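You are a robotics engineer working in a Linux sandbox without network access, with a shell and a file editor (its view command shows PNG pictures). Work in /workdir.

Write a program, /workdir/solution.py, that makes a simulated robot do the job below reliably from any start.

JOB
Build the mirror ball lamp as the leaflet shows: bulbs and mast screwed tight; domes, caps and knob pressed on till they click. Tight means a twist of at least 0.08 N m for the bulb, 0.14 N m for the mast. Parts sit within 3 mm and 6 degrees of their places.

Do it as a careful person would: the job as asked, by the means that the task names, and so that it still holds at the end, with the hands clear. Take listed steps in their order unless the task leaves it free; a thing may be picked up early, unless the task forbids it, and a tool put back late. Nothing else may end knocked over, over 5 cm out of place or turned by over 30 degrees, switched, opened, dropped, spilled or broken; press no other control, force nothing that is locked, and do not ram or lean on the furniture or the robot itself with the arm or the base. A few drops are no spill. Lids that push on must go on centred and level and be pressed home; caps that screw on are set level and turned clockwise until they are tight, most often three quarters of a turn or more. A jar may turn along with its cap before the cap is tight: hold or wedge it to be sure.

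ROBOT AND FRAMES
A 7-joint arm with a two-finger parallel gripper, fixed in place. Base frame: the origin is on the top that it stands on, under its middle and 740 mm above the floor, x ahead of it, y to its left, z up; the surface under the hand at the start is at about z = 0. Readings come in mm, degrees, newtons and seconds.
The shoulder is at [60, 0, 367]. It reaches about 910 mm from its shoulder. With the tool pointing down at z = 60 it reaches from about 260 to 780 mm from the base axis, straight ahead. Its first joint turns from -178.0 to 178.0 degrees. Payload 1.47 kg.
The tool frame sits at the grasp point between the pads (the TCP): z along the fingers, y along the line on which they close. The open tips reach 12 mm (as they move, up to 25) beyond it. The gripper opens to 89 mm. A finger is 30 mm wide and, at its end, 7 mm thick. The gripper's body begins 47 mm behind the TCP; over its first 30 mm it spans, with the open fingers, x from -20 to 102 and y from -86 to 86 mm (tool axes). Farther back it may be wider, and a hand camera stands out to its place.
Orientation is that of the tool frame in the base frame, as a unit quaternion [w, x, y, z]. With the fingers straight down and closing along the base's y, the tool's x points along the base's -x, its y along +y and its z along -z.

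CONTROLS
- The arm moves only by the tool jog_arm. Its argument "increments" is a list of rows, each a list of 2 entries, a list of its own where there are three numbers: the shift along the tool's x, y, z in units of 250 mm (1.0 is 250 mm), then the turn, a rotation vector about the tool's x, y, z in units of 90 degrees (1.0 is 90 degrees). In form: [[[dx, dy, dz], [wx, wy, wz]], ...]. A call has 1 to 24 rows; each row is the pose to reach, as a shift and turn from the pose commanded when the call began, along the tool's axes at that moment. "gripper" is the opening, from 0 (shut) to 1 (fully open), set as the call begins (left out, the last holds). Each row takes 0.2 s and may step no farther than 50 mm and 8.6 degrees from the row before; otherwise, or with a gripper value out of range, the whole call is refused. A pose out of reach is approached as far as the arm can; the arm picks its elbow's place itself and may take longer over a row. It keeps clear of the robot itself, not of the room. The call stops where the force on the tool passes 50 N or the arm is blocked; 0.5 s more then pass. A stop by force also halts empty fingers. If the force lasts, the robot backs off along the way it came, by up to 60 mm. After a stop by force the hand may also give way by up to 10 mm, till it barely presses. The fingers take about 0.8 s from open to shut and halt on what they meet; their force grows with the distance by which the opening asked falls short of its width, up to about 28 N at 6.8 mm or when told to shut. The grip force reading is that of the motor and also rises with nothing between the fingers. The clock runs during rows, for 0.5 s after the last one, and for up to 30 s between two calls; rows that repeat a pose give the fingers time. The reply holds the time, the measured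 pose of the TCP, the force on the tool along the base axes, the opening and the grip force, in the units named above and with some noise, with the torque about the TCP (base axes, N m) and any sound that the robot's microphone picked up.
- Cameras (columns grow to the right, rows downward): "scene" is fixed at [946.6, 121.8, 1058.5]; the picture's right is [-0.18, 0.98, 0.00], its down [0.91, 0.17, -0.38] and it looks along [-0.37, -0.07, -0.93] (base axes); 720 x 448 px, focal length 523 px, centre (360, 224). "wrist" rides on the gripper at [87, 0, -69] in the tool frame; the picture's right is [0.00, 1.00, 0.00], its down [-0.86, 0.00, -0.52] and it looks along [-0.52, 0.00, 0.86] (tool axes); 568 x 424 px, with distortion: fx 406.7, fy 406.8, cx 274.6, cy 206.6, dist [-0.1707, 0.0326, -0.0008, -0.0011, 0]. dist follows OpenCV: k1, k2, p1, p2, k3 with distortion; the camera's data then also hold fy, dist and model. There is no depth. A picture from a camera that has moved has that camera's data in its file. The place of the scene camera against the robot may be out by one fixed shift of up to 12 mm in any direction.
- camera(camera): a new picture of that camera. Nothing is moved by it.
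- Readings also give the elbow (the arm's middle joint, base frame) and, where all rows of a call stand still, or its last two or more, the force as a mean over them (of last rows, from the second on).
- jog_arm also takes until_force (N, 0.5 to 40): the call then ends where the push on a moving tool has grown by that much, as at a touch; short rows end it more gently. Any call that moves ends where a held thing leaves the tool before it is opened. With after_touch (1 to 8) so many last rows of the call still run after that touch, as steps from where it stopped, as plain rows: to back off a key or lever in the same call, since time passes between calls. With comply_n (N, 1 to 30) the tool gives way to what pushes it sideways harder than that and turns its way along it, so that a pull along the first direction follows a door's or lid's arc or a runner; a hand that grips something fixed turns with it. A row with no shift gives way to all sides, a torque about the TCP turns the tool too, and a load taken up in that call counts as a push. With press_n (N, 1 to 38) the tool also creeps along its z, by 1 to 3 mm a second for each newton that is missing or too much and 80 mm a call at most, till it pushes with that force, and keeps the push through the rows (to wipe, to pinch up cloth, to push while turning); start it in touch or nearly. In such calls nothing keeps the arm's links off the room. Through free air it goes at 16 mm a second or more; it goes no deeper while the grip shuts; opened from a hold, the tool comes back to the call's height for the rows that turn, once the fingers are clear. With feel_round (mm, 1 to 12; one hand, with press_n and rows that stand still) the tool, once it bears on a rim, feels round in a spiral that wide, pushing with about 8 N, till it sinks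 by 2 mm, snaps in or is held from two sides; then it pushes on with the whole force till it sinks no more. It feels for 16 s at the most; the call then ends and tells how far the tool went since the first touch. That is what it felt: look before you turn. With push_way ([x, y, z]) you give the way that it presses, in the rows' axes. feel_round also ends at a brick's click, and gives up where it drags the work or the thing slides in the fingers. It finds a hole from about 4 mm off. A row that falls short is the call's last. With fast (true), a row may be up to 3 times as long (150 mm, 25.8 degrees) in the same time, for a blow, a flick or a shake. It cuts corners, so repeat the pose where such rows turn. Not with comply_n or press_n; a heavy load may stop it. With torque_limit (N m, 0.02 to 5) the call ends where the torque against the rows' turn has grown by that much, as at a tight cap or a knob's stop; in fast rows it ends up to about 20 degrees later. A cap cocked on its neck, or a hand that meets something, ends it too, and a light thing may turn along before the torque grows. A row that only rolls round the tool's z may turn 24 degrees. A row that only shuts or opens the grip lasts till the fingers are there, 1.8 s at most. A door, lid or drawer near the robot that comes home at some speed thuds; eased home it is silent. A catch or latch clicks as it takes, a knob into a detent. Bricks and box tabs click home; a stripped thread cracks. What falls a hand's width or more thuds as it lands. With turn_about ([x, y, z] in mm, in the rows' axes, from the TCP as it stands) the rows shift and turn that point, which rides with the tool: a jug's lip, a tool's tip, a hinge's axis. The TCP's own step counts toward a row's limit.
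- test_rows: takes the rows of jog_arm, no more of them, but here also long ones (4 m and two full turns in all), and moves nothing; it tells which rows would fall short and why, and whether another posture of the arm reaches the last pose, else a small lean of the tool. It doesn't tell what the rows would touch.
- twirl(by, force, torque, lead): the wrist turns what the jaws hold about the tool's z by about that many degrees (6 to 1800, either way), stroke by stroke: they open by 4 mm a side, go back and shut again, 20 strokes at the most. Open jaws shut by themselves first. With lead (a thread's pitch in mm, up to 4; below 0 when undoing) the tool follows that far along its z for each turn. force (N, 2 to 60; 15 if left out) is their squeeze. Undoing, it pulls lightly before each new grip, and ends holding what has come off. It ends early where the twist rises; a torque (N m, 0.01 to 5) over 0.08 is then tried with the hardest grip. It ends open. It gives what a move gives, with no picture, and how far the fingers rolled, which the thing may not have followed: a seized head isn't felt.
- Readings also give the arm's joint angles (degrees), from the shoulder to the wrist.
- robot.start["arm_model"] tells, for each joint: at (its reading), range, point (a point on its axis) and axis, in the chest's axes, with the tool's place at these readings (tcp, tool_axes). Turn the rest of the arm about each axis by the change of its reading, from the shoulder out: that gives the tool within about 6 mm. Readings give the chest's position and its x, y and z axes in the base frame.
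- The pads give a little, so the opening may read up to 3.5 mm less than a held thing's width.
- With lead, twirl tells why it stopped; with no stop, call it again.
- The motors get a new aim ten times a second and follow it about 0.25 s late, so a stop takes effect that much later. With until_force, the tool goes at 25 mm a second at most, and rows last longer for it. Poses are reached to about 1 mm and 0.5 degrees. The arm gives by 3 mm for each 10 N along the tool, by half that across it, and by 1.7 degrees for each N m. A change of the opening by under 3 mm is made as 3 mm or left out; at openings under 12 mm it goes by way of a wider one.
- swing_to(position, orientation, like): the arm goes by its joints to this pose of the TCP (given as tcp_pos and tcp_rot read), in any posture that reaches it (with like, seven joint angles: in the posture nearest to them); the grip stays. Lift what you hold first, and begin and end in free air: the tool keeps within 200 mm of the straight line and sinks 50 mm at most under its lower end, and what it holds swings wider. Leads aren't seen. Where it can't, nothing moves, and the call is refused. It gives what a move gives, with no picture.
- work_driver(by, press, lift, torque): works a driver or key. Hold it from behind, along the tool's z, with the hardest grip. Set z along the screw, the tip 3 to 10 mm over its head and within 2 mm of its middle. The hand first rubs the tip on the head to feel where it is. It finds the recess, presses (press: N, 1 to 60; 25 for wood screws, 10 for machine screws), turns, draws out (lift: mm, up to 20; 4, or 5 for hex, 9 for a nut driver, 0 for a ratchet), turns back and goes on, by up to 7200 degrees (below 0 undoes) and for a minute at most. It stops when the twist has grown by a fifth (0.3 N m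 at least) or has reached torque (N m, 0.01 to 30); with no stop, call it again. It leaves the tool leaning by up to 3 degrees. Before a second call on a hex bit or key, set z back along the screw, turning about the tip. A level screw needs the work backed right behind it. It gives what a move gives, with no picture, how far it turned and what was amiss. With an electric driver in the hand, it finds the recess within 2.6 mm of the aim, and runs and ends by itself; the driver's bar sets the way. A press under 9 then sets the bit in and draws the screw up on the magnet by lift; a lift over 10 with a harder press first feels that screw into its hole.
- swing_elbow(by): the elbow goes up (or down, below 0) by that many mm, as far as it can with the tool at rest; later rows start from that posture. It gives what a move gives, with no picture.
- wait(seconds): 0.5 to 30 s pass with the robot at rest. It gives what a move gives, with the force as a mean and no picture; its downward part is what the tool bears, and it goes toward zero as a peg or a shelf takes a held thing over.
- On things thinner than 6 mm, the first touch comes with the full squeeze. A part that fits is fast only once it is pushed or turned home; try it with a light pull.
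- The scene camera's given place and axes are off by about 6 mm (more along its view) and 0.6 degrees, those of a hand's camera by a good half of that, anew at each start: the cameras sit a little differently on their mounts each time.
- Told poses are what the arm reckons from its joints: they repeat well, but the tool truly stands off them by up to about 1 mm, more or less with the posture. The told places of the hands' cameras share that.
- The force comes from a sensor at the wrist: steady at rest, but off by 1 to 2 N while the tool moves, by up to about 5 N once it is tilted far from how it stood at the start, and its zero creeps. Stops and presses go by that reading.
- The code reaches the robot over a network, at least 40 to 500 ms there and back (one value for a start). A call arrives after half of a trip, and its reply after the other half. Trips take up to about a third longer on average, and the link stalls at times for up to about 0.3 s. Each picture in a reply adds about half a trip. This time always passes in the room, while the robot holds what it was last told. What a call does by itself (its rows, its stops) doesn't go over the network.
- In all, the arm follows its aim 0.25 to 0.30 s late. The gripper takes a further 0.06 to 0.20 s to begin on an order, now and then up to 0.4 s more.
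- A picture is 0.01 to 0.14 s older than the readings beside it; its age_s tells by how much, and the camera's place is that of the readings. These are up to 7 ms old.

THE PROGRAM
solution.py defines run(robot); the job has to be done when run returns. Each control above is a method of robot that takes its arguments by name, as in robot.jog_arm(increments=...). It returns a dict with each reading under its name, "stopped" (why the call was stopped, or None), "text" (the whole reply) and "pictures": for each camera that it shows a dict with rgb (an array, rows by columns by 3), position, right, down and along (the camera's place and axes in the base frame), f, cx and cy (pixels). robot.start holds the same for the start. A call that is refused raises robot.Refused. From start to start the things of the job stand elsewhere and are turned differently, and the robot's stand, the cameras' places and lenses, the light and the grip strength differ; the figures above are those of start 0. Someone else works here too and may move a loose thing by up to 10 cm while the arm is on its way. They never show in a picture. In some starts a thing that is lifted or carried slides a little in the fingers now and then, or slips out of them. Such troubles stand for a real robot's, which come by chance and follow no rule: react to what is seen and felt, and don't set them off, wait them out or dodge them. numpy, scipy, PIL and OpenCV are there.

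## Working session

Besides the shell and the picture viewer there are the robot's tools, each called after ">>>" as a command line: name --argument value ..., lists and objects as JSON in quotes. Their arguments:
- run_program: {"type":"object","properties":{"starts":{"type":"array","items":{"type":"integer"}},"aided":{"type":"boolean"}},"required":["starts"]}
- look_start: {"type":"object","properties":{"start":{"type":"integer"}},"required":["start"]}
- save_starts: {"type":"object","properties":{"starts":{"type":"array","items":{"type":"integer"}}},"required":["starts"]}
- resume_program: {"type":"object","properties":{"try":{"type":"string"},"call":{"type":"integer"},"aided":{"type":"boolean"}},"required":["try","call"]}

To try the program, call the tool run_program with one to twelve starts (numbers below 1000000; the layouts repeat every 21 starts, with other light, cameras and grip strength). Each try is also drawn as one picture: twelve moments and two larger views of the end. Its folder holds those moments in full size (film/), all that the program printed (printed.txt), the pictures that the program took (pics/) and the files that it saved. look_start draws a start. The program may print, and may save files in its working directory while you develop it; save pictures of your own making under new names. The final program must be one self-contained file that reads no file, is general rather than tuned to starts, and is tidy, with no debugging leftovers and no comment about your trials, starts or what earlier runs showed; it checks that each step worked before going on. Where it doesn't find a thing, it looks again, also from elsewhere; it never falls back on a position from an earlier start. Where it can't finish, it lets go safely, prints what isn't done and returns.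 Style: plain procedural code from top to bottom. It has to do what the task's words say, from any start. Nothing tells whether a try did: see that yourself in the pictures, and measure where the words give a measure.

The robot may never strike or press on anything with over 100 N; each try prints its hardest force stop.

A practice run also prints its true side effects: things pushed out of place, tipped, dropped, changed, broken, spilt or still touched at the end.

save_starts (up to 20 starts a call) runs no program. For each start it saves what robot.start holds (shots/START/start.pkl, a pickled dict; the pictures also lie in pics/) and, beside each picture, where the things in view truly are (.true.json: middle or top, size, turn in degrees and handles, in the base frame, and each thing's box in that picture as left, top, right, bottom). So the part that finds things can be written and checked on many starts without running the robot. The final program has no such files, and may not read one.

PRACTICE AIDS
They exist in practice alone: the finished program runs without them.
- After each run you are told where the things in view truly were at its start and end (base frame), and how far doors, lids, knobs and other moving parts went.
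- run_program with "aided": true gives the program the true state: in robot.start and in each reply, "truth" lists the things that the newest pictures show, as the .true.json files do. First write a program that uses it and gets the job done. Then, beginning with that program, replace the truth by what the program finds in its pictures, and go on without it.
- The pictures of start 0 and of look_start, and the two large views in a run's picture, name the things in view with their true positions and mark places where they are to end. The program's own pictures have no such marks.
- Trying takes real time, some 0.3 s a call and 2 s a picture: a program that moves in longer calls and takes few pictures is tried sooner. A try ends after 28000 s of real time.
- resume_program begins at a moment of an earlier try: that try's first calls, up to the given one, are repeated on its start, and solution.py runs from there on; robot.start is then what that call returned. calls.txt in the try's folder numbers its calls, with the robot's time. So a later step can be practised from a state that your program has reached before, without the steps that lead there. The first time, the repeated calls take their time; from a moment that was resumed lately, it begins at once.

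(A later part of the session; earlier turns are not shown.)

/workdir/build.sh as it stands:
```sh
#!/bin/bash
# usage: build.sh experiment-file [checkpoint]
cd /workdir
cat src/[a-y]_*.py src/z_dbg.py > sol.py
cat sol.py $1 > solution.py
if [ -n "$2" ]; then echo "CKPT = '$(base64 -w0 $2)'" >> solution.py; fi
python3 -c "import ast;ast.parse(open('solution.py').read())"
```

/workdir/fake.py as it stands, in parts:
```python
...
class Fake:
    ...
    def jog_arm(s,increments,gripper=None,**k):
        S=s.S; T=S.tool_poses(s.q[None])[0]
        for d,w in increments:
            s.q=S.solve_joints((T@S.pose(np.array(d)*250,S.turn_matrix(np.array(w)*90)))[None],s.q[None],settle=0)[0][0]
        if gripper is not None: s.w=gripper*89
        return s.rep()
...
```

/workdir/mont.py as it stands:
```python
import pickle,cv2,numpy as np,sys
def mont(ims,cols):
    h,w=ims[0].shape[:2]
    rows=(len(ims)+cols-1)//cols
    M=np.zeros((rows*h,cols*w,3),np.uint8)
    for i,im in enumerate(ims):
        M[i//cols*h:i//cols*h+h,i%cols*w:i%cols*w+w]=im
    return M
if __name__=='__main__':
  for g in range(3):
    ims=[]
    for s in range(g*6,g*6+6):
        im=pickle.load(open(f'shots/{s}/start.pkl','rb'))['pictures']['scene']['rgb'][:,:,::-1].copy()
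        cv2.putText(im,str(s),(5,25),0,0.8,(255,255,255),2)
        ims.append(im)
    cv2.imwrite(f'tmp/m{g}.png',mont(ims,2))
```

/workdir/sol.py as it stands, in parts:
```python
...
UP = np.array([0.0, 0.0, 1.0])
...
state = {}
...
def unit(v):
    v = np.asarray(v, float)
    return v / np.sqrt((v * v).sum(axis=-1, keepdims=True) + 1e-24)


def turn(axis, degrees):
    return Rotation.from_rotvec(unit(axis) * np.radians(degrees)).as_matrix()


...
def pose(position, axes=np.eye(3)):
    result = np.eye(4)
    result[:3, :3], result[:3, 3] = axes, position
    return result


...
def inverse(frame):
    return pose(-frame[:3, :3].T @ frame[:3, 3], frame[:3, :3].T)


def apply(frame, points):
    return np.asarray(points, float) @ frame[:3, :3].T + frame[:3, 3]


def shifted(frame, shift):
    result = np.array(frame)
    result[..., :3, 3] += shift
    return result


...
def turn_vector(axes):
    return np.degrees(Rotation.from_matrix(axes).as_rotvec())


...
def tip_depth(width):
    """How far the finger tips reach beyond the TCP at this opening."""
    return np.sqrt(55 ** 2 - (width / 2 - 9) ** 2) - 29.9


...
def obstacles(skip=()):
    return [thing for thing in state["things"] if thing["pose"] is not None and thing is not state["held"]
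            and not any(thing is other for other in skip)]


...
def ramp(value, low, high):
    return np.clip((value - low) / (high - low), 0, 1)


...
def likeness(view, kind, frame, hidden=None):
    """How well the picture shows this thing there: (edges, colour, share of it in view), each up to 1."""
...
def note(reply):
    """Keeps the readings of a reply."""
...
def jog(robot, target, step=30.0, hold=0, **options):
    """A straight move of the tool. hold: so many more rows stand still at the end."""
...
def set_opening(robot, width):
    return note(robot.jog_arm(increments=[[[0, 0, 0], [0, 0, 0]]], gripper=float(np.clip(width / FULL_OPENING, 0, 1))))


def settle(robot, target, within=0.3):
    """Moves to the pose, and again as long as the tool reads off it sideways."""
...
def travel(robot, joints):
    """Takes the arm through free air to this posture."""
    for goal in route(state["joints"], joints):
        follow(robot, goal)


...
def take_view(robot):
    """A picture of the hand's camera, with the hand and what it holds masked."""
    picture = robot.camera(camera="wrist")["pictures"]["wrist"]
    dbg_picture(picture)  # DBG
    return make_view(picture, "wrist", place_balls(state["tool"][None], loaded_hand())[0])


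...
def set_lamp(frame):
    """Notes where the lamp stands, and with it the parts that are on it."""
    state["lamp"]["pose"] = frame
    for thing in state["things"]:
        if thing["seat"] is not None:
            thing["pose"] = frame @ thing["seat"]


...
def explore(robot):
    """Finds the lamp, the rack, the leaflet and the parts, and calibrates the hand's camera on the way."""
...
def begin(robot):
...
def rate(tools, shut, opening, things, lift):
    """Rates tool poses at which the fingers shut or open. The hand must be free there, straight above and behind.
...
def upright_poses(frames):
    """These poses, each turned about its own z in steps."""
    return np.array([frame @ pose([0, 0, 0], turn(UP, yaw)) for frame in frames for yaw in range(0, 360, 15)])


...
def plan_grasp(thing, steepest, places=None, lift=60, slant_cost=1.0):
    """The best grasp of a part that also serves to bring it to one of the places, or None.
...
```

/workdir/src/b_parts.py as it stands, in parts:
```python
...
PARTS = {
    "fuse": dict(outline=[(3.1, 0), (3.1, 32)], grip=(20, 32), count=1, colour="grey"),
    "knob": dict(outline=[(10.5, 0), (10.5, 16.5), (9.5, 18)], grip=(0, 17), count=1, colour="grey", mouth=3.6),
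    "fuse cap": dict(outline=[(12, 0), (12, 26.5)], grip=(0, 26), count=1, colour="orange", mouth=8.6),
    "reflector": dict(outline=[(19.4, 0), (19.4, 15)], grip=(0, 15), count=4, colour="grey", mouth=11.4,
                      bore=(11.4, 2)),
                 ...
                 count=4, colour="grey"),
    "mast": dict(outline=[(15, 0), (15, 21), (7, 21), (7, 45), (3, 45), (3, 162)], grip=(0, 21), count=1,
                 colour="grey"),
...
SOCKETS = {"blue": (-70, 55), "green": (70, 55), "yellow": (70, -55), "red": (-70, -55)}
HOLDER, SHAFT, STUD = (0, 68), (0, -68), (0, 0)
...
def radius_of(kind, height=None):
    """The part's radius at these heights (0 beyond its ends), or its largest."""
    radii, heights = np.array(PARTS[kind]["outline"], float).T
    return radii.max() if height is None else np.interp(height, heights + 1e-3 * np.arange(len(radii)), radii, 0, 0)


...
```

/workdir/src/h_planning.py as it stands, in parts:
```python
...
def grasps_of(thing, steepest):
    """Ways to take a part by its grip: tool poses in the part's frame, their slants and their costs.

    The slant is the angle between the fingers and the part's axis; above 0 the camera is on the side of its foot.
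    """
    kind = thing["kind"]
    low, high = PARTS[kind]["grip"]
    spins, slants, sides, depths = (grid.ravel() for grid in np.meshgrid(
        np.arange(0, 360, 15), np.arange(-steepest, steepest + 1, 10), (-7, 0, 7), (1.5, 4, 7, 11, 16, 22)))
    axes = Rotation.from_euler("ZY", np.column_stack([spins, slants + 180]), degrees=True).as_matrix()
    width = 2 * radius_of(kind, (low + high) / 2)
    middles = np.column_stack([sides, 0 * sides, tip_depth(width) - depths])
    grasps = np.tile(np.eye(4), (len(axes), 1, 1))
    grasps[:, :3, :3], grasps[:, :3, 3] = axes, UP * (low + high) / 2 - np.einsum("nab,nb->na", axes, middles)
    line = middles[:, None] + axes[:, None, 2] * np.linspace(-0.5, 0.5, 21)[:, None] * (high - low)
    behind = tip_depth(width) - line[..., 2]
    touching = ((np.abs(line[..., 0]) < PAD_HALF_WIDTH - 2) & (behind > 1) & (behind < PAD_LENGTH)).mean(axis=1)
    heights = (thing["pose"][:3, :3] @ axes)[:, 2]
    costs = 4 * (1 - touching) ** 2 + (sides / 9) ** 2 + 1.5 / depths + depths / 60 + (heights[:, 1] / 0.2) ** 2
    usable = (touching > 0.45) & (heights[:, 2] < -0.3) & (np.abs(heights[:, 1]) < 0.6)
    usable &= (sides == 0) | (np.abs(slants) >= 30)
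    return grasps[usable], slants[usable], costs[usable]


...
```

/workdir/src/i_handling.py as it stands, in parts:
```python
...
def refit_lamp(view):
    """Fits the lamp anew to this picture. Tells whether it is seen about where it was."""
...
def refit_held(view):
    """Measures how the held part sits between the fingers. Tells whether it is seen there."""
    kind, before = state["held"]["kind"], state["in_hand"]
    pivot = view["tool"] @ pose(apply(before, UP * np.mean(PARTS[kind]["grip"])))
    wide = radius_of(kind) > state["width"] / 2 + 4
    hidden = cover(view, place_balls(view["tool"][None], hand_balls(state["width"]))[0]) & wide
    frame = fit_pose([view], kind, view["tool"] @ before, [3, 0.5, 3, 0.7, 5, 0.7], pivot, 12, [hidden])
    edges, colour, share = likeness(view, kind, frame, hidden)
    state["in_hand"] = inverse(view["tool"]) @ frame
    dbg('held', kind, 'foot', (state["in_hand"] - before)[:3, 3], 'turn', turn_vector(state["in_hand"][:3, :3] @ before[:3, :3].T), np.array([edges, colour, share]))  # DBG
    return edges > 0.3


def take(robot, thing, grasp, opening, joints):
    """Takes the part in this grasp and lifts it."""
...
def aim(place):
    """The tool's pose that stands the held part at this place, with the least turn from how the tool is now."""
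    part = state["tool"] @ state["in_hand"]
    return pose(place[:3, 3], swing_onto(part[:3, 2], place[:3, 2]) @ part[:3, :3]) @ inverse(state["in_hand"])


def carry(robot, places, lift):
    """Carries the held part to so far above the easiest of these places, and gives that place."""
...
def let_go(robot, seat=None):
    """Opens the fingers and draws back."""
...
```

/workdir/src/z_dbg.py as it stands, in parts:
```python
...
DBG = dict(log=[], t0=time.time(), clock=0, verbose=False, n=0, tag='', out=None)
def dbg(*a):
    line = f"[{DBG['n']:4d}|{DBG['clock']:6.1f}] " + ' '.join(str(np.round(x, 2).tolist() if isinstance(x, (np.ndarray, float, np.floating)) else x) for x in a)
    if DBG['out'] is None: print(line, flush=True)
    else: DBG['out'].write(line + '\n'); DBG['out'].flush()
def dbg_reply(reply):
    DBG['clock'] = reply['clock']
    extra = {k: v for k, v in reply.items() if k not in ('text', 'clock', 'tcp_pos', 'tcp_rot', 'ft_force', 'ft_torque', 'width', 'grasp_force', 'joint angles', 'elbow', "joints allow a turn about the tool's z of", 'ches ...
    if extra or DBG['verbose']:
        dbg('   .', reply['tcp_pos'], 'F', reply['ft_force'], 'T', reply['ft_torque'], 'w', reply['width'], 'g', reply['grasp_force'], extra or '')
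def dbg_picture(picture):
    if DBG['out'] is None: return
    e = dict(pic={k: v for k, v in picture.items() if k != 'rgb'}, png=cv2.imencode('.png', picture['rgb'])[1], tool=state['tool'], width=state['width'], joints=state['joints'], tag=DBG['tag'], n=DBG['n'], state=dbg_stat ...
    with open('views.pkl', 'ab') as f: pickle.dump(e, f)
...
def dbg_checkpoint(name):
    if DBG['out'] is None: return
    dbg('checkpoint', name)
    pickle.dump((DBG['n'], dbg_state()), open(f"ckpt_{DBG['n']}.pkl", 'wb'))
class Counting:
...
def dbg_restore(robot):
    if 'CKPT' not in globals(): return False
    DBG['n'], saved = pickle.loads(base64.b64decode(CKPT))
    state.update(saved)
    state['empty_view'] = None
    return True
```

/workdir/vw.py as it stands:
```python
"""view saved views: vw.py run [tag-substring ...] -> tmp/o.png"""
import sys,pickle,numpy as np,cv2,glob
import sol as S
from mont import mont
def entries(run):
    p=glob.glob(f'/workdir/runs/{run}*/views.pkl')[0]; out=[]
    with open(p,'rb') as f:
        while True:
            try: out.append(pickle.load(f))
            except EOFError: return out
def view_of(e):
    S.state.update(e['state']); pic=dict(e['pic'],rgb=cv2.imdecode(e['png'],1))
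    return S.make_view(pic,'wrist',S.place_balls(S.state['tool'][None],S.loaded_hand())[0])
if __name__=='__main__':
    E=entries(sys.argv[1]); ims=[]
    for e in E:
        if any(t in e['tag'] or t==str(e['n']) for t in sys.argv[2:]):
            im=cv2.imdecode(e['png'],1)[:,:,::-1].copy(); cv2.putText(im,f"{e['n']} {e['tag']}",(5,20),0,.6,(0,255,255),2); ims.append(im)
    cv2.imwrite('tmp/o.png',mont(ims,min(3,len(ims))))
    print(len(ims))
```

View /workdir/tmp/o.png

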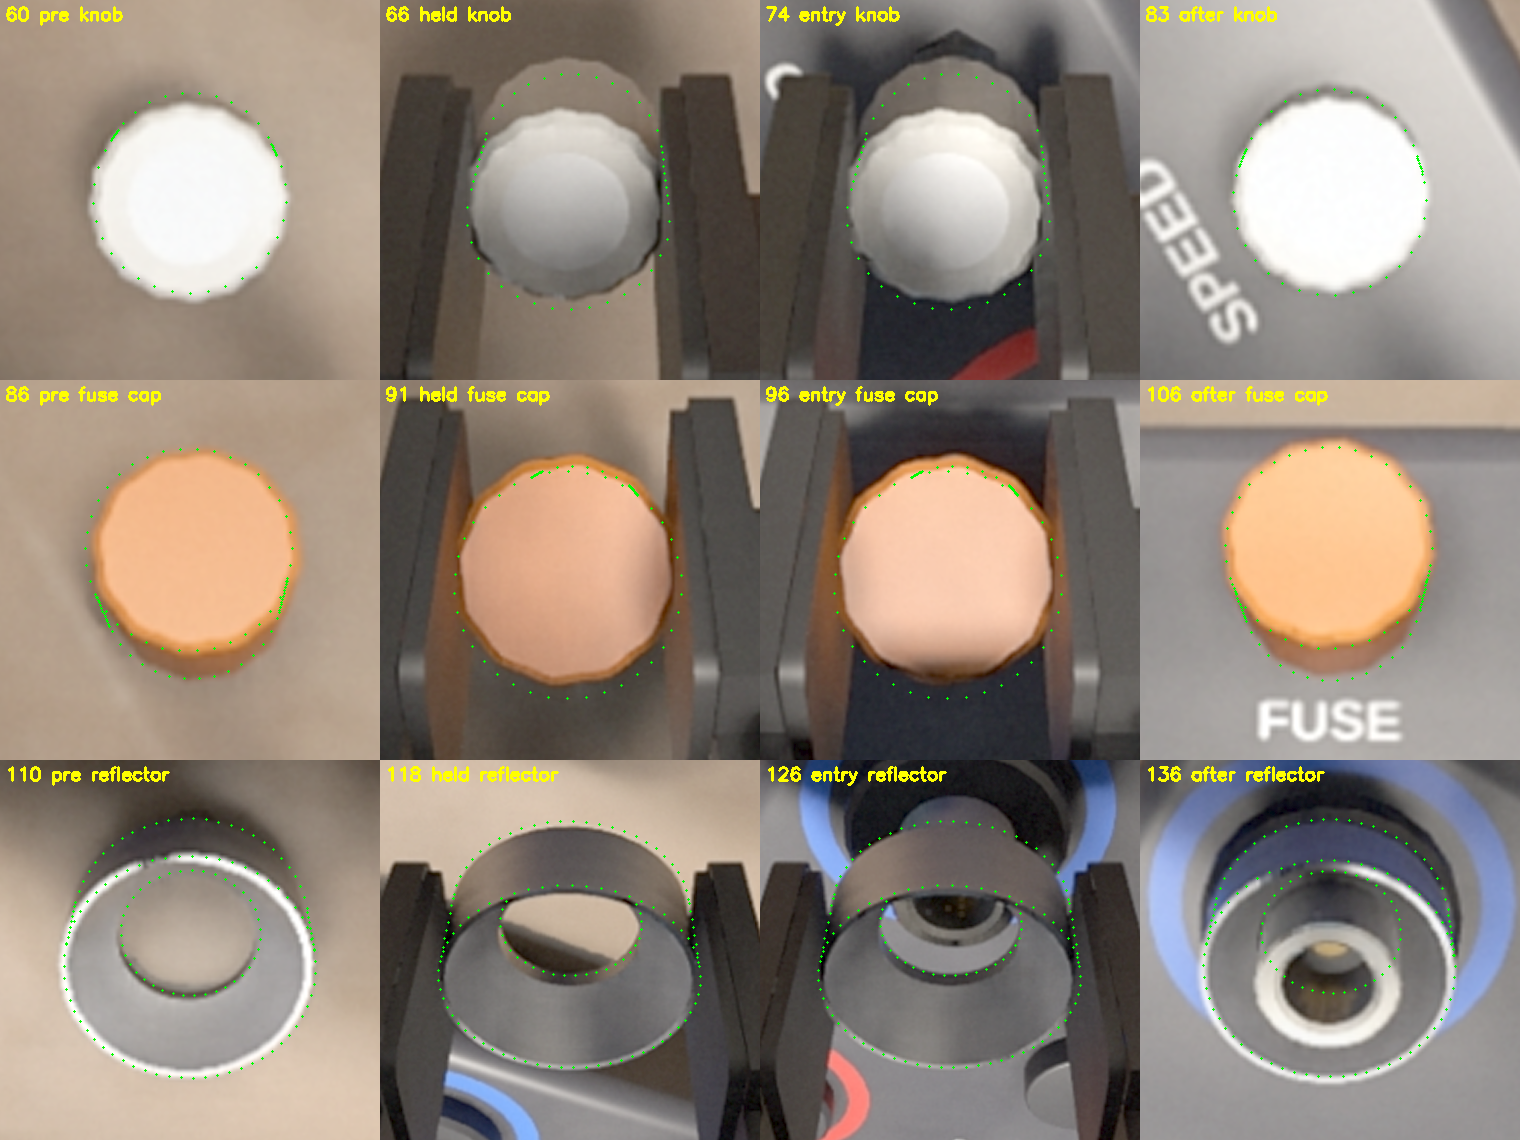

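```bash
cd /workdir && python3 - <<'E'
p='src/z_dbg.py'; s=open(p).read()
a=s.index("def dbg_reply"); b=s.index("def dbg_picture")
s=s[:a]+'''def dbg_reply(reply):
    DBG['clock'] = reply['clock']
    extra = {k: (v.split(';')[0].replace('the force on the tool changed by as much as was asked', 'touch').replace('stopped in ', '') if k == 'stopped' else v) for k, v in reply.items() if k not in ('text', 'clock', 'tcp_pos', 'tcp_rot', 'ft_force', 'ft_torque', 'width', 'grasp_force', 'joint angles', 'elbow', "joints allow a turn about the tool's z of", 'chest position', 'chest axes', 'truth', 'pictures', 'arm_model', 'mean force') and v is not None and not k.startswith('stopped in')}
    if extra or DBG['verbose']:
        dbg('   .', 'z', reply['tcp_pos'][2], 'F', reply['ft_force'], 'T', reply['ft_torque'], 'w', reply['width'], extra or '')
'''+s[b:]
s=s.replace("""    line = f"[{DBG['n']:4d}|{DBG['clock']:6.1f}] " + ' '.join(str(np.round(x, 2).tolist() if isinstance(x, (np.ndarray, float, np.floating)) else x) for x in a)""",
"""    line = f"{DBG['n']}|{DBG['clock']:.0f} " + ' '.join(str(np.round(x, 2 if np.abs(x).max() < 1.001 else 1).tolist() if isinstance(x, (np.ndarray, float, np.floating)) else x) for x in a).replace(', ', ',')""")
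s+='''def dbg_truth(spot, within=30):
    to_lamp = inverse(state['lamp']['pose'])
    dbg('truth', [(t['name'], np.round(apply(to_lamp, t['centre']), 1).tolist(), t['tilt'], t['foot_top_z']) for t in DBG.get('truth', []) if np.hypot(*apply(to_lamp, t['centre'])[:2] - spot) < within and t['name'] not in ('lamp base', 'reflector')])
def foot():
    return apply(inverse(state['lamp']['pose']), (state['tool'] @ state['in_hand'])[:3, 3])
def thing_of(kind, i=0):
    return [t for t in state['things'] if t['kind'] == kind and t['seat'] is None][i]
'''
open(p,'w').write(s)
p='src/i_handling.py'; s=open(p).read()
s=s.replace('''    edges, colour, share = likeness(view, kind, frame, hidden)
''','''    edges, colour, share = likeness(view, kind, frame, hidden)
    sight, moved = unit(pivot[:3, 3] - view["pose"][:3, 3]), apply(frame, UP * np.mean(PARTS[kind]["grip"])) - pivot[:3, 3]
    frame = shifted(frame, -sight * (moved @ sight) * ramp(np.linalg.norm(np.cross(moved, sight)), 4, 1.5))
''')
open(p,'w').write(s)
E
cat > exp.py <<'E'
def P(spot, z):
    return state['lamp']['pose'] @ pose([*spot, z])
def probe(robot, kind, spot, entry, seat, steepest, press, feel=True, thing=None, slant_cost=1.0):
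    thing = thing or thing_of(kind)
    lift = entry - seat + 30
    plan = plan_grasp(thing, steepest, upright_poses([P(spot, seat)]), lift, slant_cost)
    dbg('=====', kind, DBG.get('plan'))
    take(robot, thing, *plan)
    carry(robot, upright_poses([P(spot, seat)]), lift)
    DBG['tag'] = 'hover ' + kind
    v = take_view(robot); refit_lamp(v); refit_held(v)
    settle(robot, aim(P(spot, entry + 3)))
    dbg('above', foot(), state['force'])
    r = jog(robot, aim(P(spot, seat - 8)), step=3, until_force=4)
    dbg('down', foot(), state['force'])
    if press:
        way = (state['tool'][:3, :3].T @ -UP).tolist()
        o = dict(feel_round=4) if feel else {}
        r = note(robot.jog_arm(increments=[[[0, 0, 0], [0, 0, 0]]] * 8, press_n=press, push_way=way, **o))
        dbg('pressed', foot(), state['force'])
    DBG['tag'] = 'in ' + kind
    v = take_view(robot); refit_lamp(v); refit_held(v)
    dbg('in', foot())
    z = foot()[2]
    let_go(robot, pose([*spot, z]))
    set_lamp(state['lamp']['pose'])
    DBG['tag'] = 'after ' + kind
    take_view(robot)
    dbg_truth(spot)
    dbg_checkpoint(kind)
    return thing
def screw(robot, thing, spot, torque, tip):
    kind = thing['kind']
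    w = 2 * radius_of(kind, tip + 3)
    tools = np.array([thing['pose'] @ pose([0, 0, tip + tip_depth(w)], turn(UP, yaw) @ turn([0, 1, 0], 180)) for yaw in range(0, 360, 15)])
    joints, costs = rate(tools, w, w + 14, obstacles([thing]), 40)
    i = costs.argmin(); dbg('screw cost', costs[i])
    set_opening(robot, w + 14)
    travel(robot, joints[i, 2])
    DBG['tag'] = 'top ' + kind
    v = take_view(robot)
    settle(robot, shifted(tools[i], UP * 30)); jog(robot, tools[i], step=5, until_force=6)
    dbg_checkpoint('at ' + kind)
    for k in range(3):
        r = note(robot.twirl(by=1800, force=15, torque=torque, lead=2.5))
        dbg(r['text'].split('joints allow')[1][-500:].replace('\n', ' | '))
        DBG['tag'] = 'twirled ' + kind
        take_view(robot); dbg_truth(spot)
    jog(robot, shifted(state['tool'], UP * 70), step=15)
    dbg_checkpoint('screwed')
def run(robot):
    robot = Counting(robot)
    if not dbg_restore(robot):
        begin(robot)
        explore(robot)
        dbg_checkpoint('explored')
    note(robot.start)
    t = probe(robot, 'bulb', SOCKETS['blue'], 64.5, 56, 90, 5, False, slant_cost=0.3)
    screw(robot, t, SOCKETS['blue'], 0.12, 27)
E
./build.sh exp.py runs/011_start0/ckpt_211.pkl; tail -2 runs/011_start0/calls.txt
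```

```text
210 301.6 s jog_arm
211 301.9 s camera
```

>>> resume_program --try "011_start0" --call 211 --aided true

```text
start 0: the program crashed; ended at 417 s after 29 calls; force stops 0; side effects: none; picture: runs/012_start0/film.png
truly, at the start (base frame, mm): lamp base middle [518.0, 152.0, 33.0], turned 48.0 degrees; reflector middle [420.0, -124.0, 8.0], turned 40.0 degrees; reflector middle [485.0, -183.0, 8.0], turned -52.0 degrees; reflector middle [348.0, 199.0, 8.0], turned 41.0 degrees; reflector middle [338.0, -225.0, 8.0], turned -22.0 degrees; fuse middle [679.0, 96.0, 21.0], turned 45.0 degrees; collar middle [701.0, 190.0, 7.0], turned 160.0 degrees; mirror ball middle [683.0, 315.0, 45.0], turned 44.0 degrees; bulb middle [605.0, -78.0, 13.0], turned 2.0 degrees; red dome middle [425.0, 295.0, 25.0], turned 68.0 degrees; bulb middle [292.0, -31.0, 13.0], turned 145.0 degrees; yellow dome middle [548.0, 495.0, 25.0], turned -127.0 degrees; bulb middle [700.0, 18.0, 13.0], turned -50.0 degrees; green dome middle [385.0, -2.0, 25.0], turned -13.0 degrees; bulb middle [559.0, -121.0, 13.0], turned -57.0 degrees; blue dome middle [264.0, -165.0, 25.0], turned 68.0 degrees
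truly, at the end (base frame, mm): lamp base middle [517.0, 152.0, 33.0], turned 48.0 degrees; reflector middle [511.0, 63.0, 56.0], turned 43.0 degrees; reflector middle [523.0, 242.0, 56.0], turned -48.0 degrees; reflector middle [429.0, 137.0, 56.0], turned 43.0 degrees; reflector middle [605.0, 168.0, 56.0], turned -4.0 degrees; collar middle [701.0, 190.0, 7.0], turned 160.0 degrees; mirror ball middle [683.0, 315.0, 45.0], turned 44.0 degrees; bulb middle [605.0, -78.0, 13.0], turned 2.0 degrees; red dome middle [425.0, 295.0, 25.0], turned 68.0 degrees; bulb middle [430.0, 137.0, 77.0], turned 97.0 degrees; yellow dome middle [548.0, 495.0, 25.0], turned -127.0 degrees; bulb middle [700.0, 18.0, 13.0], turned -50.0 degrees; green dome middle [385.0, -2.0, 25.0], turned -13.0 degrees; bulb middle [559.0, -121.0, 13.0], turned -57.0 degrees; blue dome middle [264.0, -165.0, 25.0], turned 68.0 degrees; fuse cap middle [467.0, 198.0, 62.0], turned 101.0 degrees
Traceback (most recent call last):
  File "solution.py", line 1492, in run
    screw(robot, t, SOCKETS['blue'], 0.12, 27)
    ~~~~~^^^^^^^^^^^^^^^^^^^^^^^^^^^^^^^^^^^^^
  File "solution.py", line 1479, in screw
    dbg(r['text'].split('joints allow')[1][-500:].replace('\n', ' | '))
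        ~~~~~~~~~~~~~~~~~~~~~~~~~~~~~~~^^^
IndexError: list index out of range
```

```bash
cd /workdir && cat runs/012_start0/dbg.txt | cut -c1-520; python3 vw.py 012 bulb; tail -3 runs/012_start0/calls.txt
```

```text
211|302    . z 151.3 F [-0.7,0.9,-0.7] T [-0.12,-0.09,0.03] w 49.5 {'taken': ''}
211|302 ===== bulb (10.9,80,np.float64(43.2))
214|307 refit bulb [-1.0,-0.7,0.4] turn 0.34 score 0.77
218|313 grip bulb 25.3 expected 25.2 F [-0.5,0.4,-0.4]
220|315 held bulb foot [0.05,-0.15,1.0] turn [0.0,1.8,0.1] [0.78,0.78,1.0]
223|321 lamp [0.87,-0.39,0.2] edges 0.96 share 0.17
223|321 held bulb foot [0.7,-0.11,0.25] turn [-0.02,-0.76,-0.11] [0.61,0.83,1.0]
227|327 above [-70.3,55.6,66.5] [0.4,-0.1,-1.6]
228|328    . z 107.6 F [0.2,-0.9,-0.9] T [0.11,0.05,-0.13] w 24.4 {'stopped': 'row 3: touch'}
228|328 down [-69.9,55.2,65.9] [0.2,-0.9,-0.9]
229|330 pressed [-70.5,53.9,59.2] [1.0,-2.9,4.8]
230|330 lamp [-0.33,0.11,0.11] edges 0.97 share 0.14
230|330 held bulb foot [0.22,-0.07,-0.4] turn [-0.0,-1.1,-0.1] [0.61,0.92,1.0]
230|330 in [-70.7,53.1,59.4]
233|334 truth [('bulb',[-69.4,54.7,84.4],0,[55.0,113.0])]
233|334 checkpoint bulb
233|334 screw cost 0.45
239|349 checkpoint at bulb
240|417    . z 105.3 F [-0.4,1.1,-1.0] T [-0.14,-0.06,0.02] w 38.5 {'stopped': 'the twist at the wrist rose to the torque asked for','fingers rolled': 875.0,'strokes': 7}
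6
238 346.8 s jog_arm
239 348.9 s jog_arm
240 417.3 s twirl
```

View /workdir/tmp/o.png

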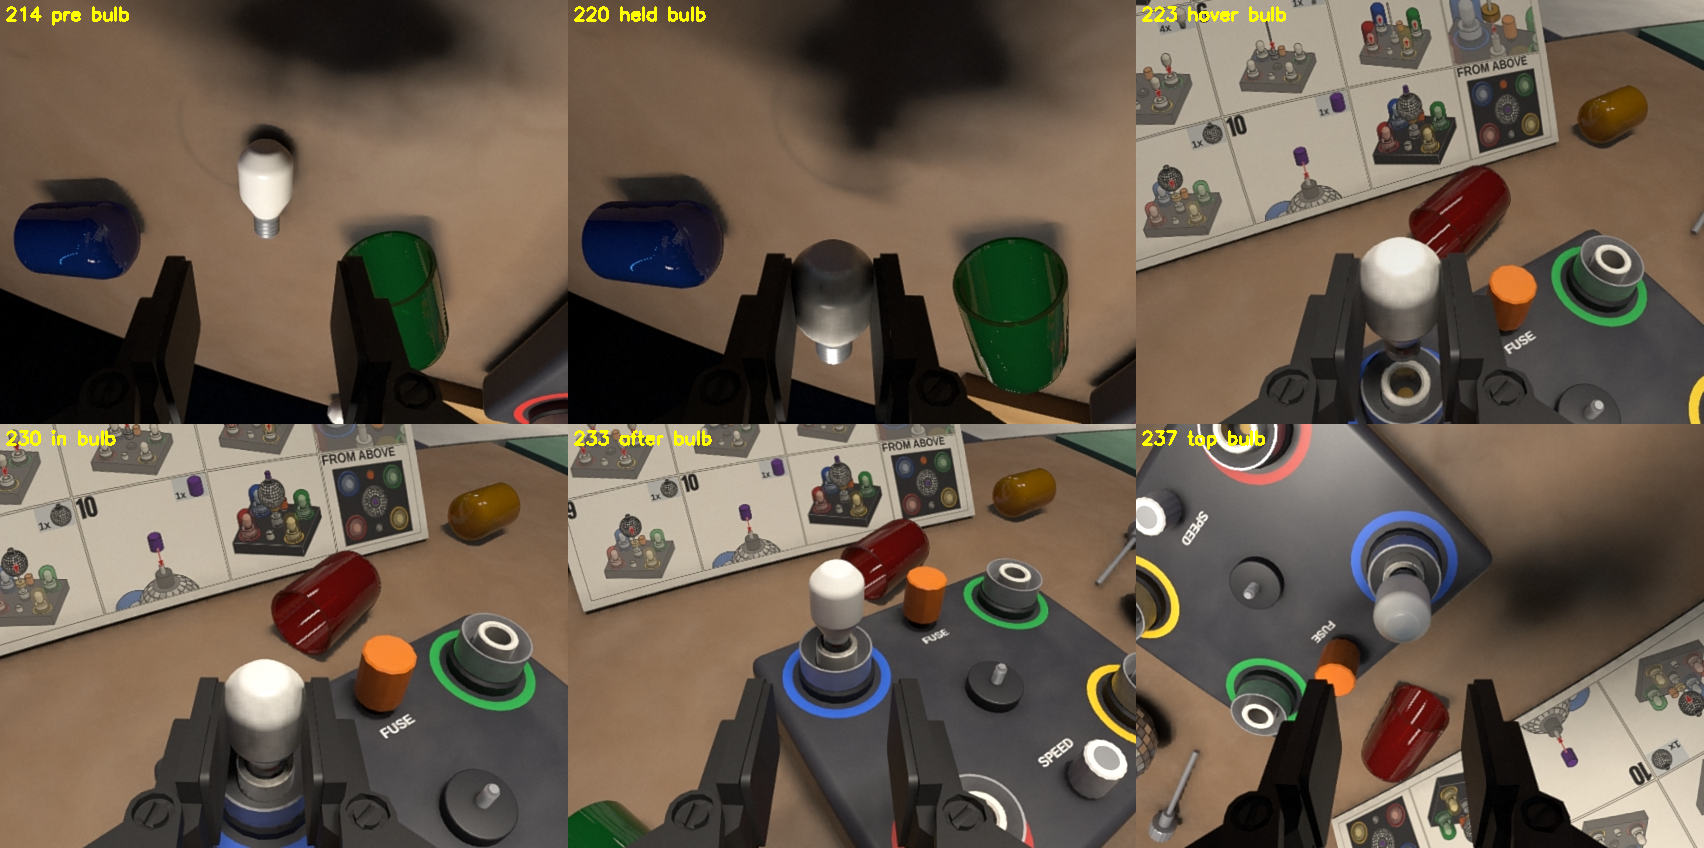

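```bash
cd /workdir && python3 - <<'E'
s=open('exp.py').read()
s=s.replace("""        dbg(r['text'].split('joints allow')[1][-500:].replace('\\n', ' | '))
""","")
s=s[:s.index("    t = probe(robot, 'bulb'")]
open('exp0.py','w').write(s)
open('exp.py','w').write(s+'''    DBG['n'] = 240
    DBG['verbose'] = True
    for tq in (0.12, 0.2, 0.3, 0.45, 0.7, 1.2):
        dbg('torque', tq)
        r = note(robot.twirl(by=90, force=15, torque=tq, lead=3))
        refit_lamp(take_view(robot)); dbg(turn_vector(state['lamp']['pose'][:3,:3])); dbg_truth(SOCKETS['blue'])
    dbg(r['text'])
''')
E
./build.sh exp.py runs/012_start0/ckpt_239.pkl
```

```text
(no output)
```

>>> resume_program --try "012_start0" --call 240 --aided true

```text
start 0: the program ran to its end; ended at 498 s after 12 calls; force stops 0; side effects: none; picture: runs/013_start0/film.png
truly, at the start (base frame, mm): lamp base middle [518.0, 152.0, 33.0], turned 48.0 degrees; reflector middle [420.0, -124.0, 8.0], turned 40.0 degrees; reflector middle [485.0, -183.0, 8.0], turned -52.0 degrees; reflector middle [348.0, 199.0, 8.0], turned 41.0 degrees; reflector middle [338.0, -225.0, 8.0], turned -22.0 degrees; fuse middle [679.0, 96.0, 21.0], turned 45.0 degrees; collar middle [701.0, 190.0, 7.0], turned 160.0 degrees; mirror ball middle [683.0, 315.0, 45.0], turned 44.0 degrees; bulb middle [605.0, -78.0, 13.0], turned 2.0 degrees; red dome middle [425.0, 295.0, 25.0], turned 68.0 degrees; bulb middle [292.0, -31.0, 13.0], turned 145.0 degrees; yellow dome middle [548.0, 495.0, 25.0], turned -127.0 degrees; bulb middle [700.0, 18.0, 13.0], turned -50.0 degrees; green dome middle [385.0, -2.0, 25.0], turned -13.0 degrees; bulb middle [559.0, -121.0, 13.0], turned -57.0 degrees; blue dome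 middle [264.0, -165.0, 25.0], turned 68.0 degrees
truly, at the end (base frame, mm): lamp base middle [517.0, 152.0, 33.0], turned 48.0 degrees; reflector middle [511.0, 63.0, 56.0], turned 43.0 degrees; reflector middle [523.0, 241.0, 56.0], turned -48.0 degrees; reflector middle [429.0, 136.0, 56.0], turned 44.0 degrees; reflector middle [605.0, 168.0, 56.0], turned -3.0 degrees; collar middle [701.0, 190.0, 7.0], turned 160.0 degrees; mirror ball middle [683.0, 315.0, 45.0], turned 44.0 degrees; bulb middle [605.0, -78.0, 13.0], turned 2.0 degrees; red dome middle [425.0, 295.0, 25.0], turned 68.0 degrees; bulb middle [430.0, 136.0, 77.0], turned 91.0 degrees; yellow dome middle [548.0, 495.0, 25.0], turned -127.0 degrees; bulb middle [700.0, 18.0, 13.0], turned -50.0 degrees; green dome middle [385.0, -2.0, 25.0], turned -13.0 degrees; bulb middle [559.0, -121.0, 13.0], turned -57.0 degrees; blue dome middle [264.0, -165.0, 25.0], turned 68.0 degrees; fuse cap middle [467.0, 197.0, 62.0], turned 101.0 degrees
```

```bash
cd /workdir && cat runs/013_start0/dbg.txt | cut -c1-320
```

```text
239|417    . z 106.4 F [-0.6,1.0,-1.2] T [-0.13,-0.1,0.02] w 38.5 {'stopped': 'the twist at the wrist rose to the torque asked for','fingers rolled': 875.0,'strokes': 7}
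240|417 torque 0.12
241|429    . z 106.3 F [-0.3,1.3,-1.1] T [-0.17,-0.05,0.01] w 38.5 {'stopped': 'the twist at the wrist rose to the torque asked for','fingers rolled': 2.0,'strokes': 2}
242|429 lamp [-0.7,0.14,-0.03] edges 0.98 share 0.16
242|429 [-0.0,-0.1,48.3]
242|429 truth [('bulb',[-69.5,53.8,77.4],0,[48.0,106.0])]
242|429 torque 0.2
243|441    . z 106.2 F [0.0,1.1,-1.0] T [-0.15,-0.01,0.02] w 38.5 {'stopped': 'the twist at the wrist rose to the torque asked for','fingers rolled': 2.0,'strokes': 2}
244|441 lamp [-0.2,0.19,0.13] edges 0.98 share 0.18
244|441 [-0.0,-0.0,48.3]
244|441 truth [('bulb',[-69.6,53.5,77.2],0,[48.0,106.0])]
244|441 torque 0.3
245|454    . z 105.9 F [-0.4,0.9,-1.3] T [-0.12,-0.07,0.03] w 38.5 {'stopped': 'the twist at the wrist rose to the torque asked for','fingers rolled': 2.0,'strokes': 2}
246|454 lamp [0.2,-0.29,-0.18] edges 0.98 share 0.21
246|454 [-0.0,0.0,48.3]
246|454 truth [('bulb',[-69.6,53.8,77.4],0,[48.0,106.0])]
246|454 torque 0.45
247|466    . z 106.0 F [-0.4,1.3,-1.1] T [-0.18,-0.06,0.03] w 38.5 {'stopped': 'the twist at the wrist rose to the torque asked for','fingers rolled': 17.0,'strokes': 2}
248|466 lamp [0.11,-0.02,-0.03] edges 0.97 share 0.27
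248|466 [-0.0,0.0,48.3]
248|466 truth [('bulb',[-69.7,53.9,77.4],0,[48.0,106.0])]
248|466 torque 0.7
249|476    . z 106.1 F [-0.3,1.3,-1.4] T [-0.18,-0.04,0.01] w 38.5 {'fingers rolled': 90.0,'strokes': 2}
250|476 lamp [0.16,-0.34,0.11] edges 0.94 share 0.32
250|476 [-0.1,0.0,48.2]
250|476 truth [('bulb',[-69.6,54.1,77.3],0,[48.0,106.0])]
250|476 torque 1.2
251|498    . z 106.7 F [-0.4,1.1,-1.0] T [-0.16,-0.06,0.03] w 38.5 {'fingers rolled': 90.0,'strokes': 2}
252|498 lamp [-0.11,0.44,0.01] edges 0.94 share 0.36
252|498 [-0.1,-0.0,48.2]
252|498 truth [('bulb',[-69.9,53.7,77.3],0,[48.0,106.0])]
252|498 clock: 498.0
tcp_pos: [429.8,136.7,106.7]
tcp_rot: [-0.006,-0.445,0.895,0.0]
ft_force: [-0.4,1.1,-1.0]
mean force: [-0.42,1.17,-0.93]
ft_torque: [-0.16,-0.06,0.03]
width: 38.5
grasp_force: 0.0
joint angles: [35.1,13.5,-13.6,144.2,7.8,23.5,141.7]
elbow: [163.9,58.1,640.1]
chest position: [-0.0,-0.0,367.0]
chest axes: [[1.0,0.0,0.0],[0.0,1.0,0.0],[0.0,0.0,1.0]]
fingers rolled: 90.0
strokes: 2
```

```bash
cd /workdir && python3 - <<'E'
p='src/b_parts.py'; s=open(p).read()
s=s.replace('(3, 162)], grip=(0, 21)','(3, 162)], grip=(24, 45)')
open(p,'w').write(s)
p='src/h_planning.py'; s=open(p).read()
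s=s.replace('np.arange(-steepest, steepest + 1, 10), (-7','np.arange(-steepest, steepest + 1, 5 if kind == "collar" else 10), (-7')
open(p,'w').write(s)
s=open('exp0.py').read()
s=s.replace("for k in range(3):","for k in range(1):").replace("lead=2.5","lead=lead").replace("torque, tip):","torque, tip, lead=3):")
s=s.replace("    dbg_checkpoint('screwed')","    thing['seat'] = pose([*spot, 48]); set_lamp(state['lamp']['pose'])\n    dbg_checkpoint('screwed')")
open('exp0.py','w').write(s)
open('exp.py','w').write(s+'''    DBG['n'] = 240
    t = [t for t in state['things'] if t['kind'] == 'bulb' and t['seat'] is not None][0]
    t['seat'] = pose([*SOCKETS['blue'], 48]); set_lamp(state['lamp']['pose'])
    jog(robot, shifted(state['tool'], UP * 70), step=15)
    for c in ('green', 'yellow', 'red'):
        t = probe(robot, 'bulb', SOCKETS[c], 64.5, 56, 90, 5, False, slant_cost=0.3)
        screw(robot, t, SOCKETS[c], 0.2, 27)
    t = probe(robot, 'mast', STUD, 60, 52, 90, 5, False, slant_cost=0.3)
    screw(robot, t, STUD, 0.08, 135, 1)
''')
E
./build.sh exp.py runs/012_start0/ckpt_239.pkl
```

```text
(no output)
```

>>> resume_program --try "012_start0" --call 240 --aided true

```text
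start 0: the program ran to its end; ended at 855 s after 154 calls; force stops 0; side effects: none; picture: runs/014_start0/film.png
truly, at the start (base frame, mm): lamp base middle [518.0, 152.0, 33.0], turned 48.0 degrees; reflector middle [420.0, -124.0, 8.0], turned 40.0 degrees; reflector middle [485.0, -183.0, 8.0], turned -52.0 degrees; reflector middle [348.0, 199.0, 8.0], turned 41.0 degrees; reflector middle [338.0, -225.0, 8.0], turned -22.0 degrees; fuse middle [679.0, 96.0, 21.0], turned 45.0 degrees; collar middle [701.0, 190.0, 7.0], turned 160.0 degrees; mirror ball middle [683.0, 315.0, 45.0], turned 44.0 degrees; bulb middle [605.0, -78.0, 13.0], turned 2.0 degrees; red dome middle [425.0, 295.0, 25.0], turned 68.0 degrees; bulb middle [292.0, -31.0, 13.0], turned 145.0 degrees; yellow dome middle [548.0, 495.0, 25.0], turned -127.0 degrees; bulb middle [700.0, 18.0, 13.0], turned -50.0 degrees; green dome middle [385.0, -2.0, 25.0], turned -13.0 degrees; bulb middle [559.0, -121.0, 13.0], turned -57.0 degrees; blue dome middle [264.0, -165.0, 25.0], turned 68.0 degrees
truly, at the end (base frame, mm): lamp base middle [516.0, 151.0, 33.0], turned 48.0 degrees; reflector middle [510.0, 62.0, 56.0], turned 42.0 degrees; reflector middle [523.0, 240.0, 56.0], turned -49.0 degrees; reflector middle [428.0, 137.0, 56.0], turned 43.0 degrees; reflector middle [604.0, 166.0, 56.0], turned -4.0 degrees; collar middle [701.0, 190.0, 7.0], turned 160.0 degrees; mirror ball middle [683.0, 315.0, 45.0], turned 44.0 degrees; bulb middle [510.0, 62.0, 77.0], turned 113.0 degrees; red dome middle [425.0, 295.0, 25.0], turned 68.0 degrees; bulb middle [428.0, 136.0, 77.0], turned 96.0 degrees; yellow dome middle [548.0, 495.0, 25.0], turned -127.0 degrees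; bulb middle [523.0, 240.0, 77.0], turned 167.0 degrees; green dome middle [385.0, -2.0, 25.0], turned -13.0 degrees; bulb middle [604.0, 165.0, 77.0], turned 25.0 degrees; blue dome middle [264.0, -165.0, 25.0], turned 68.0 degrees; fuse cap middle [466.0, 197.0, 62.0], turned 100.0 degrees
```

```bash
cd /workdir && cat runs/014_start0/dbg.txt | cut -c1-220 | grep -v -e checkp -e " lamp " ; python3 vw.py 014 mast; ls runs/014_start0/*.pkl
```

```text
239|417    . z 106.4 F [-0.6,1.0,-1.2] T [-0.13,-0.1,0.02] w 38.5 {'stopped': 'the twist at the wrist rose to the torque asked for','fingers rolled': 875.0,'strokes': 7}
241|419 ===== bulb (7.7,70,np.float64(43.2))
244|424 refit bulb [1.2,1.5,0.6] turn 2.1 score 0.82
247|430 grip bulb 25.3 expected 25.2 F [-0.5,1.0,-0.9]
249|431 held bulb foot [0.85,-0.19,0.37] turn [-0.0,-1.1,-0.0] [0.72,0.56,1.0]
250|431 swing refused [14.6,67.0,-8.1,52.4,-15.3,74.5,-17.7] [-13.2,34.8,19.2,85.5,49.2,100.9,-125.2]
258|444 held bulb foot [-0.7,-0.1,-2.3] turn [0.0,-3.5,0.1] [0.6,0.89,1.0]
262|449 above [69.7,55.2,67.4] [0.0,0.5,-1.7]
263|450    . z 109.2 F [0.5,0.1,-1.3] T [0.13,0.14,-0.06] w 25.3 {'stopped': 'row 3: touch'}
263|450 down [69.3,53.9,65.3] [0.5,0.1,-1.3]
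264|452 pressed [69.9,54.9,58.6] [-1.4,-2.1,4.9]
265|452 held bulb foot [-0.4,-0.1,-1.0] turn [-0.0,-1.3,0.0] [0.66,0.98,1.0]
265|452 in [69.6,53.9,58.5]
268|456 truth [('bulb',[69.3,54.6,84.2],0,[55.0,113.0])]
268|456 screw cost 0.46
275|538    . z 104.4 F [-0.2,1.2,-1.2] T [-0.16,-0.04,0.01] w 38.5 {'stopped': 'the twist at the wrist rose to the torque asked for','fingers rolled': 900.0,'strokes': 8}
276|538 truth [('bulb',[69.3,54.6,77.2],0,[48.0,106.0])]
277|541 ===== bulb (4.1,60,np.float64(43.2))
281|549 refit bulb [-2.2,-2.6,1.0] turn 1.4 score 0.83
286|556 grip bulb 25.3 expected 25.2 F [-0.3,1.3,-1.4]
288|558 held bulb foot [-0.08,-0.17,-0.61] turn [-0.1,-1.9,-0.1] [0.74,0.75,1.0]
289|558 swing refused [-65.6,36.8,42.9,130.6,29.6,12.9,78.0] [-8.2,21.1,10.0,143.2,-36.7,-46.7,7.8]
295|568 held bulb foot [-0.21,0.09,-0.58] turn [0.0,-1.3,0.0] [0.79,0.91,1.0]
299|573 above [69.3,-54.9,67.5] [-2.3,-1.8,1.8]
300|574    . z 113.3 F [-2.0,-1.5,0.0] T [0.07,-0.2,-0.05] w 25.3 {'stopped': 'row 3: touch'}
300|574 down [70.0,-55.0,66.8] [-2.0,-1.5,0.0]
301|577 pressed [69.7,-54.8,63.1] [-1.7,-1.9,-1.8]
302|577 held bulb foot [-0.39,0.09,-0.7] turn [-0.0,-1.0,-0.0] [0.83,0.86,1.0]
302|577 in [69.1,-54.6,63.3]
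305|581 truth [('bulb',[70.9,-55.2,84.7],0,[55.0,113.0])]
305|581 screw cost 0.4
315|672    . z 108.1 F [-0.3,1.2,-1.3] T [-0.14,-0.06,0.02] w 38.1 {'stopped': 'the twist at the wrist rose to the torque asked for','fingers rolled': 884.0,'strokes': 9}
316|672 truth [('bulb',[70.9,-55.2,77.7],0,[48.0,106.0])]
317|674 ===== bulb (3.4,60,np.float64(43.2))
321|680 refit bulb [1.4,-2.2,1.4] turn 2.1 score 0.84
327|689 grip bulb 25.3 expected 25.2 F [-0.2,1.0,-1.3]
329|690 held bulb foot [0.14,-0.33,-0.47] turn [0.0,-2.1,0.0] [0.68,0.92,1.0]
330|690 swing refused [-27.2,49.1,9.4,87.0,21.3,63.5,45.0] [-22.0,44.9,10.7,88.2,32.2,96.7,-145.7]
342|707 held bulb foot [-0.21,0.01,-0.53] turn [0.0,-1.1,0.1] [0.78,0.87,1.0]
343|710 above [-70.2,-55.0,67.8] [2.2,-1.2,0.5]
344|711    . z 114.1 F [-2.6,0.3,-0.6] T [0.07,0.25,0.02] w 25.3 {'stopped': 'row 3: touch'}
344|711 down [-70.7,-54.6,66.6] [-2.6,0.3,-0.6]
345|714 pressed [-71.5,-54.2,60.2] [-2.2,-1.5,3.8]
346|714 held bulb foot [-1.2,-0.0,-2.5] turn [0.0,-4.0,0.0] [0.75,0.8,1.0]
346|714 in [-70.5,-58.2,60.6]
349|718 truth [('bulb',[-69.8,-55.6,84.7],0,[55.0,113.0])]
349|718 screw cost 0.43
359|802    . z 105.1 F [-0.5,0.9,-1.1] T [-0.12,-0.11,0.03] w 38.5 {'stopped': 'the twist at the wrist rose to the torque asked for','fingers rolled': 910.0,'strokes': 8}
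360|802 truth [('bulb',[-69.8,-55.6,77.7],0,[48.0,106.0])]
361|805 ===== mast (4.0,-60,np.float64(32.0))
365|810 refit mast [1.0,-0.3,-1.3] turn 0.47 score 0.8
368|816 grip mast 14.1 expected 14.0 F [-0.4,0.7,-1.0]
370|818 held mast foot [2.7,-0.4,0.2] turn [0.0,2.8,-0.1] [0.76,0.88,0.54]
375|826 held mast foot [0.0,-0.7,4.0] turn [0.4,-4.2,-0.6] [0.78,1.0,0.53]
379|831 above [0.2,0.0,62.4] [0.2,0.0,-1.9]
380|832    . z 109.5 F [-0.5,-0.2,-1.4] T [0.04,0.12,-0.06] w 14.1 {'stopped': 'row 4: touch'}
380|832 down [0.0,-0.1,60.0] [-0.5,-0.2,-1.4]
381|835 pressed [0.2,-0.2,60.0] [0.0,0.0,2.6]
382|835 held mast foot [0.13,0.06,0.07] turn [0.03,0.06,-0.06] [0.71,1.0,0.53]
382|835 in [0.4,-0.3,59.4]
385|839 truth []
385|839 screw cost 0.25
392|853    . z 219.3 F [-0.5,1.0,-0.9] T [-0.12,-0.12,0.03] w 0.0 {'stopped': 'the jaws are shut,and hold nothing','fingers rolled': 0.0,'strokes': 0}
393|853 truth []
7
runs/014_start0/ckpt_268.pkl
runs/014_start0/ckpt_274.pkl
runs/014_start0/ckpt_277.pkl
runs/014_start0/ckpt_305.pkl
runs/014_start0/ckpt_314.pkl
runs/014_start0/ckpt_317.pkl
runs/014_start0/ckpt_349.pkl
runs/014_start0/ckpt_358.pkl
runs/014_start0/ckpt_361.pkl
runs/014_start0/ckpt_385.pkl
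runs/014_start0/ckpt_391.pkl
runs/014_start0/ckpt_394.pkl
runs/014_start0/views.pkl
```

```bash
cd /workdir && python3 vw.py 014 "pre mast" "held mast" "hover mast" "in mast" "after mast" "top mast"
```

```text
6
```

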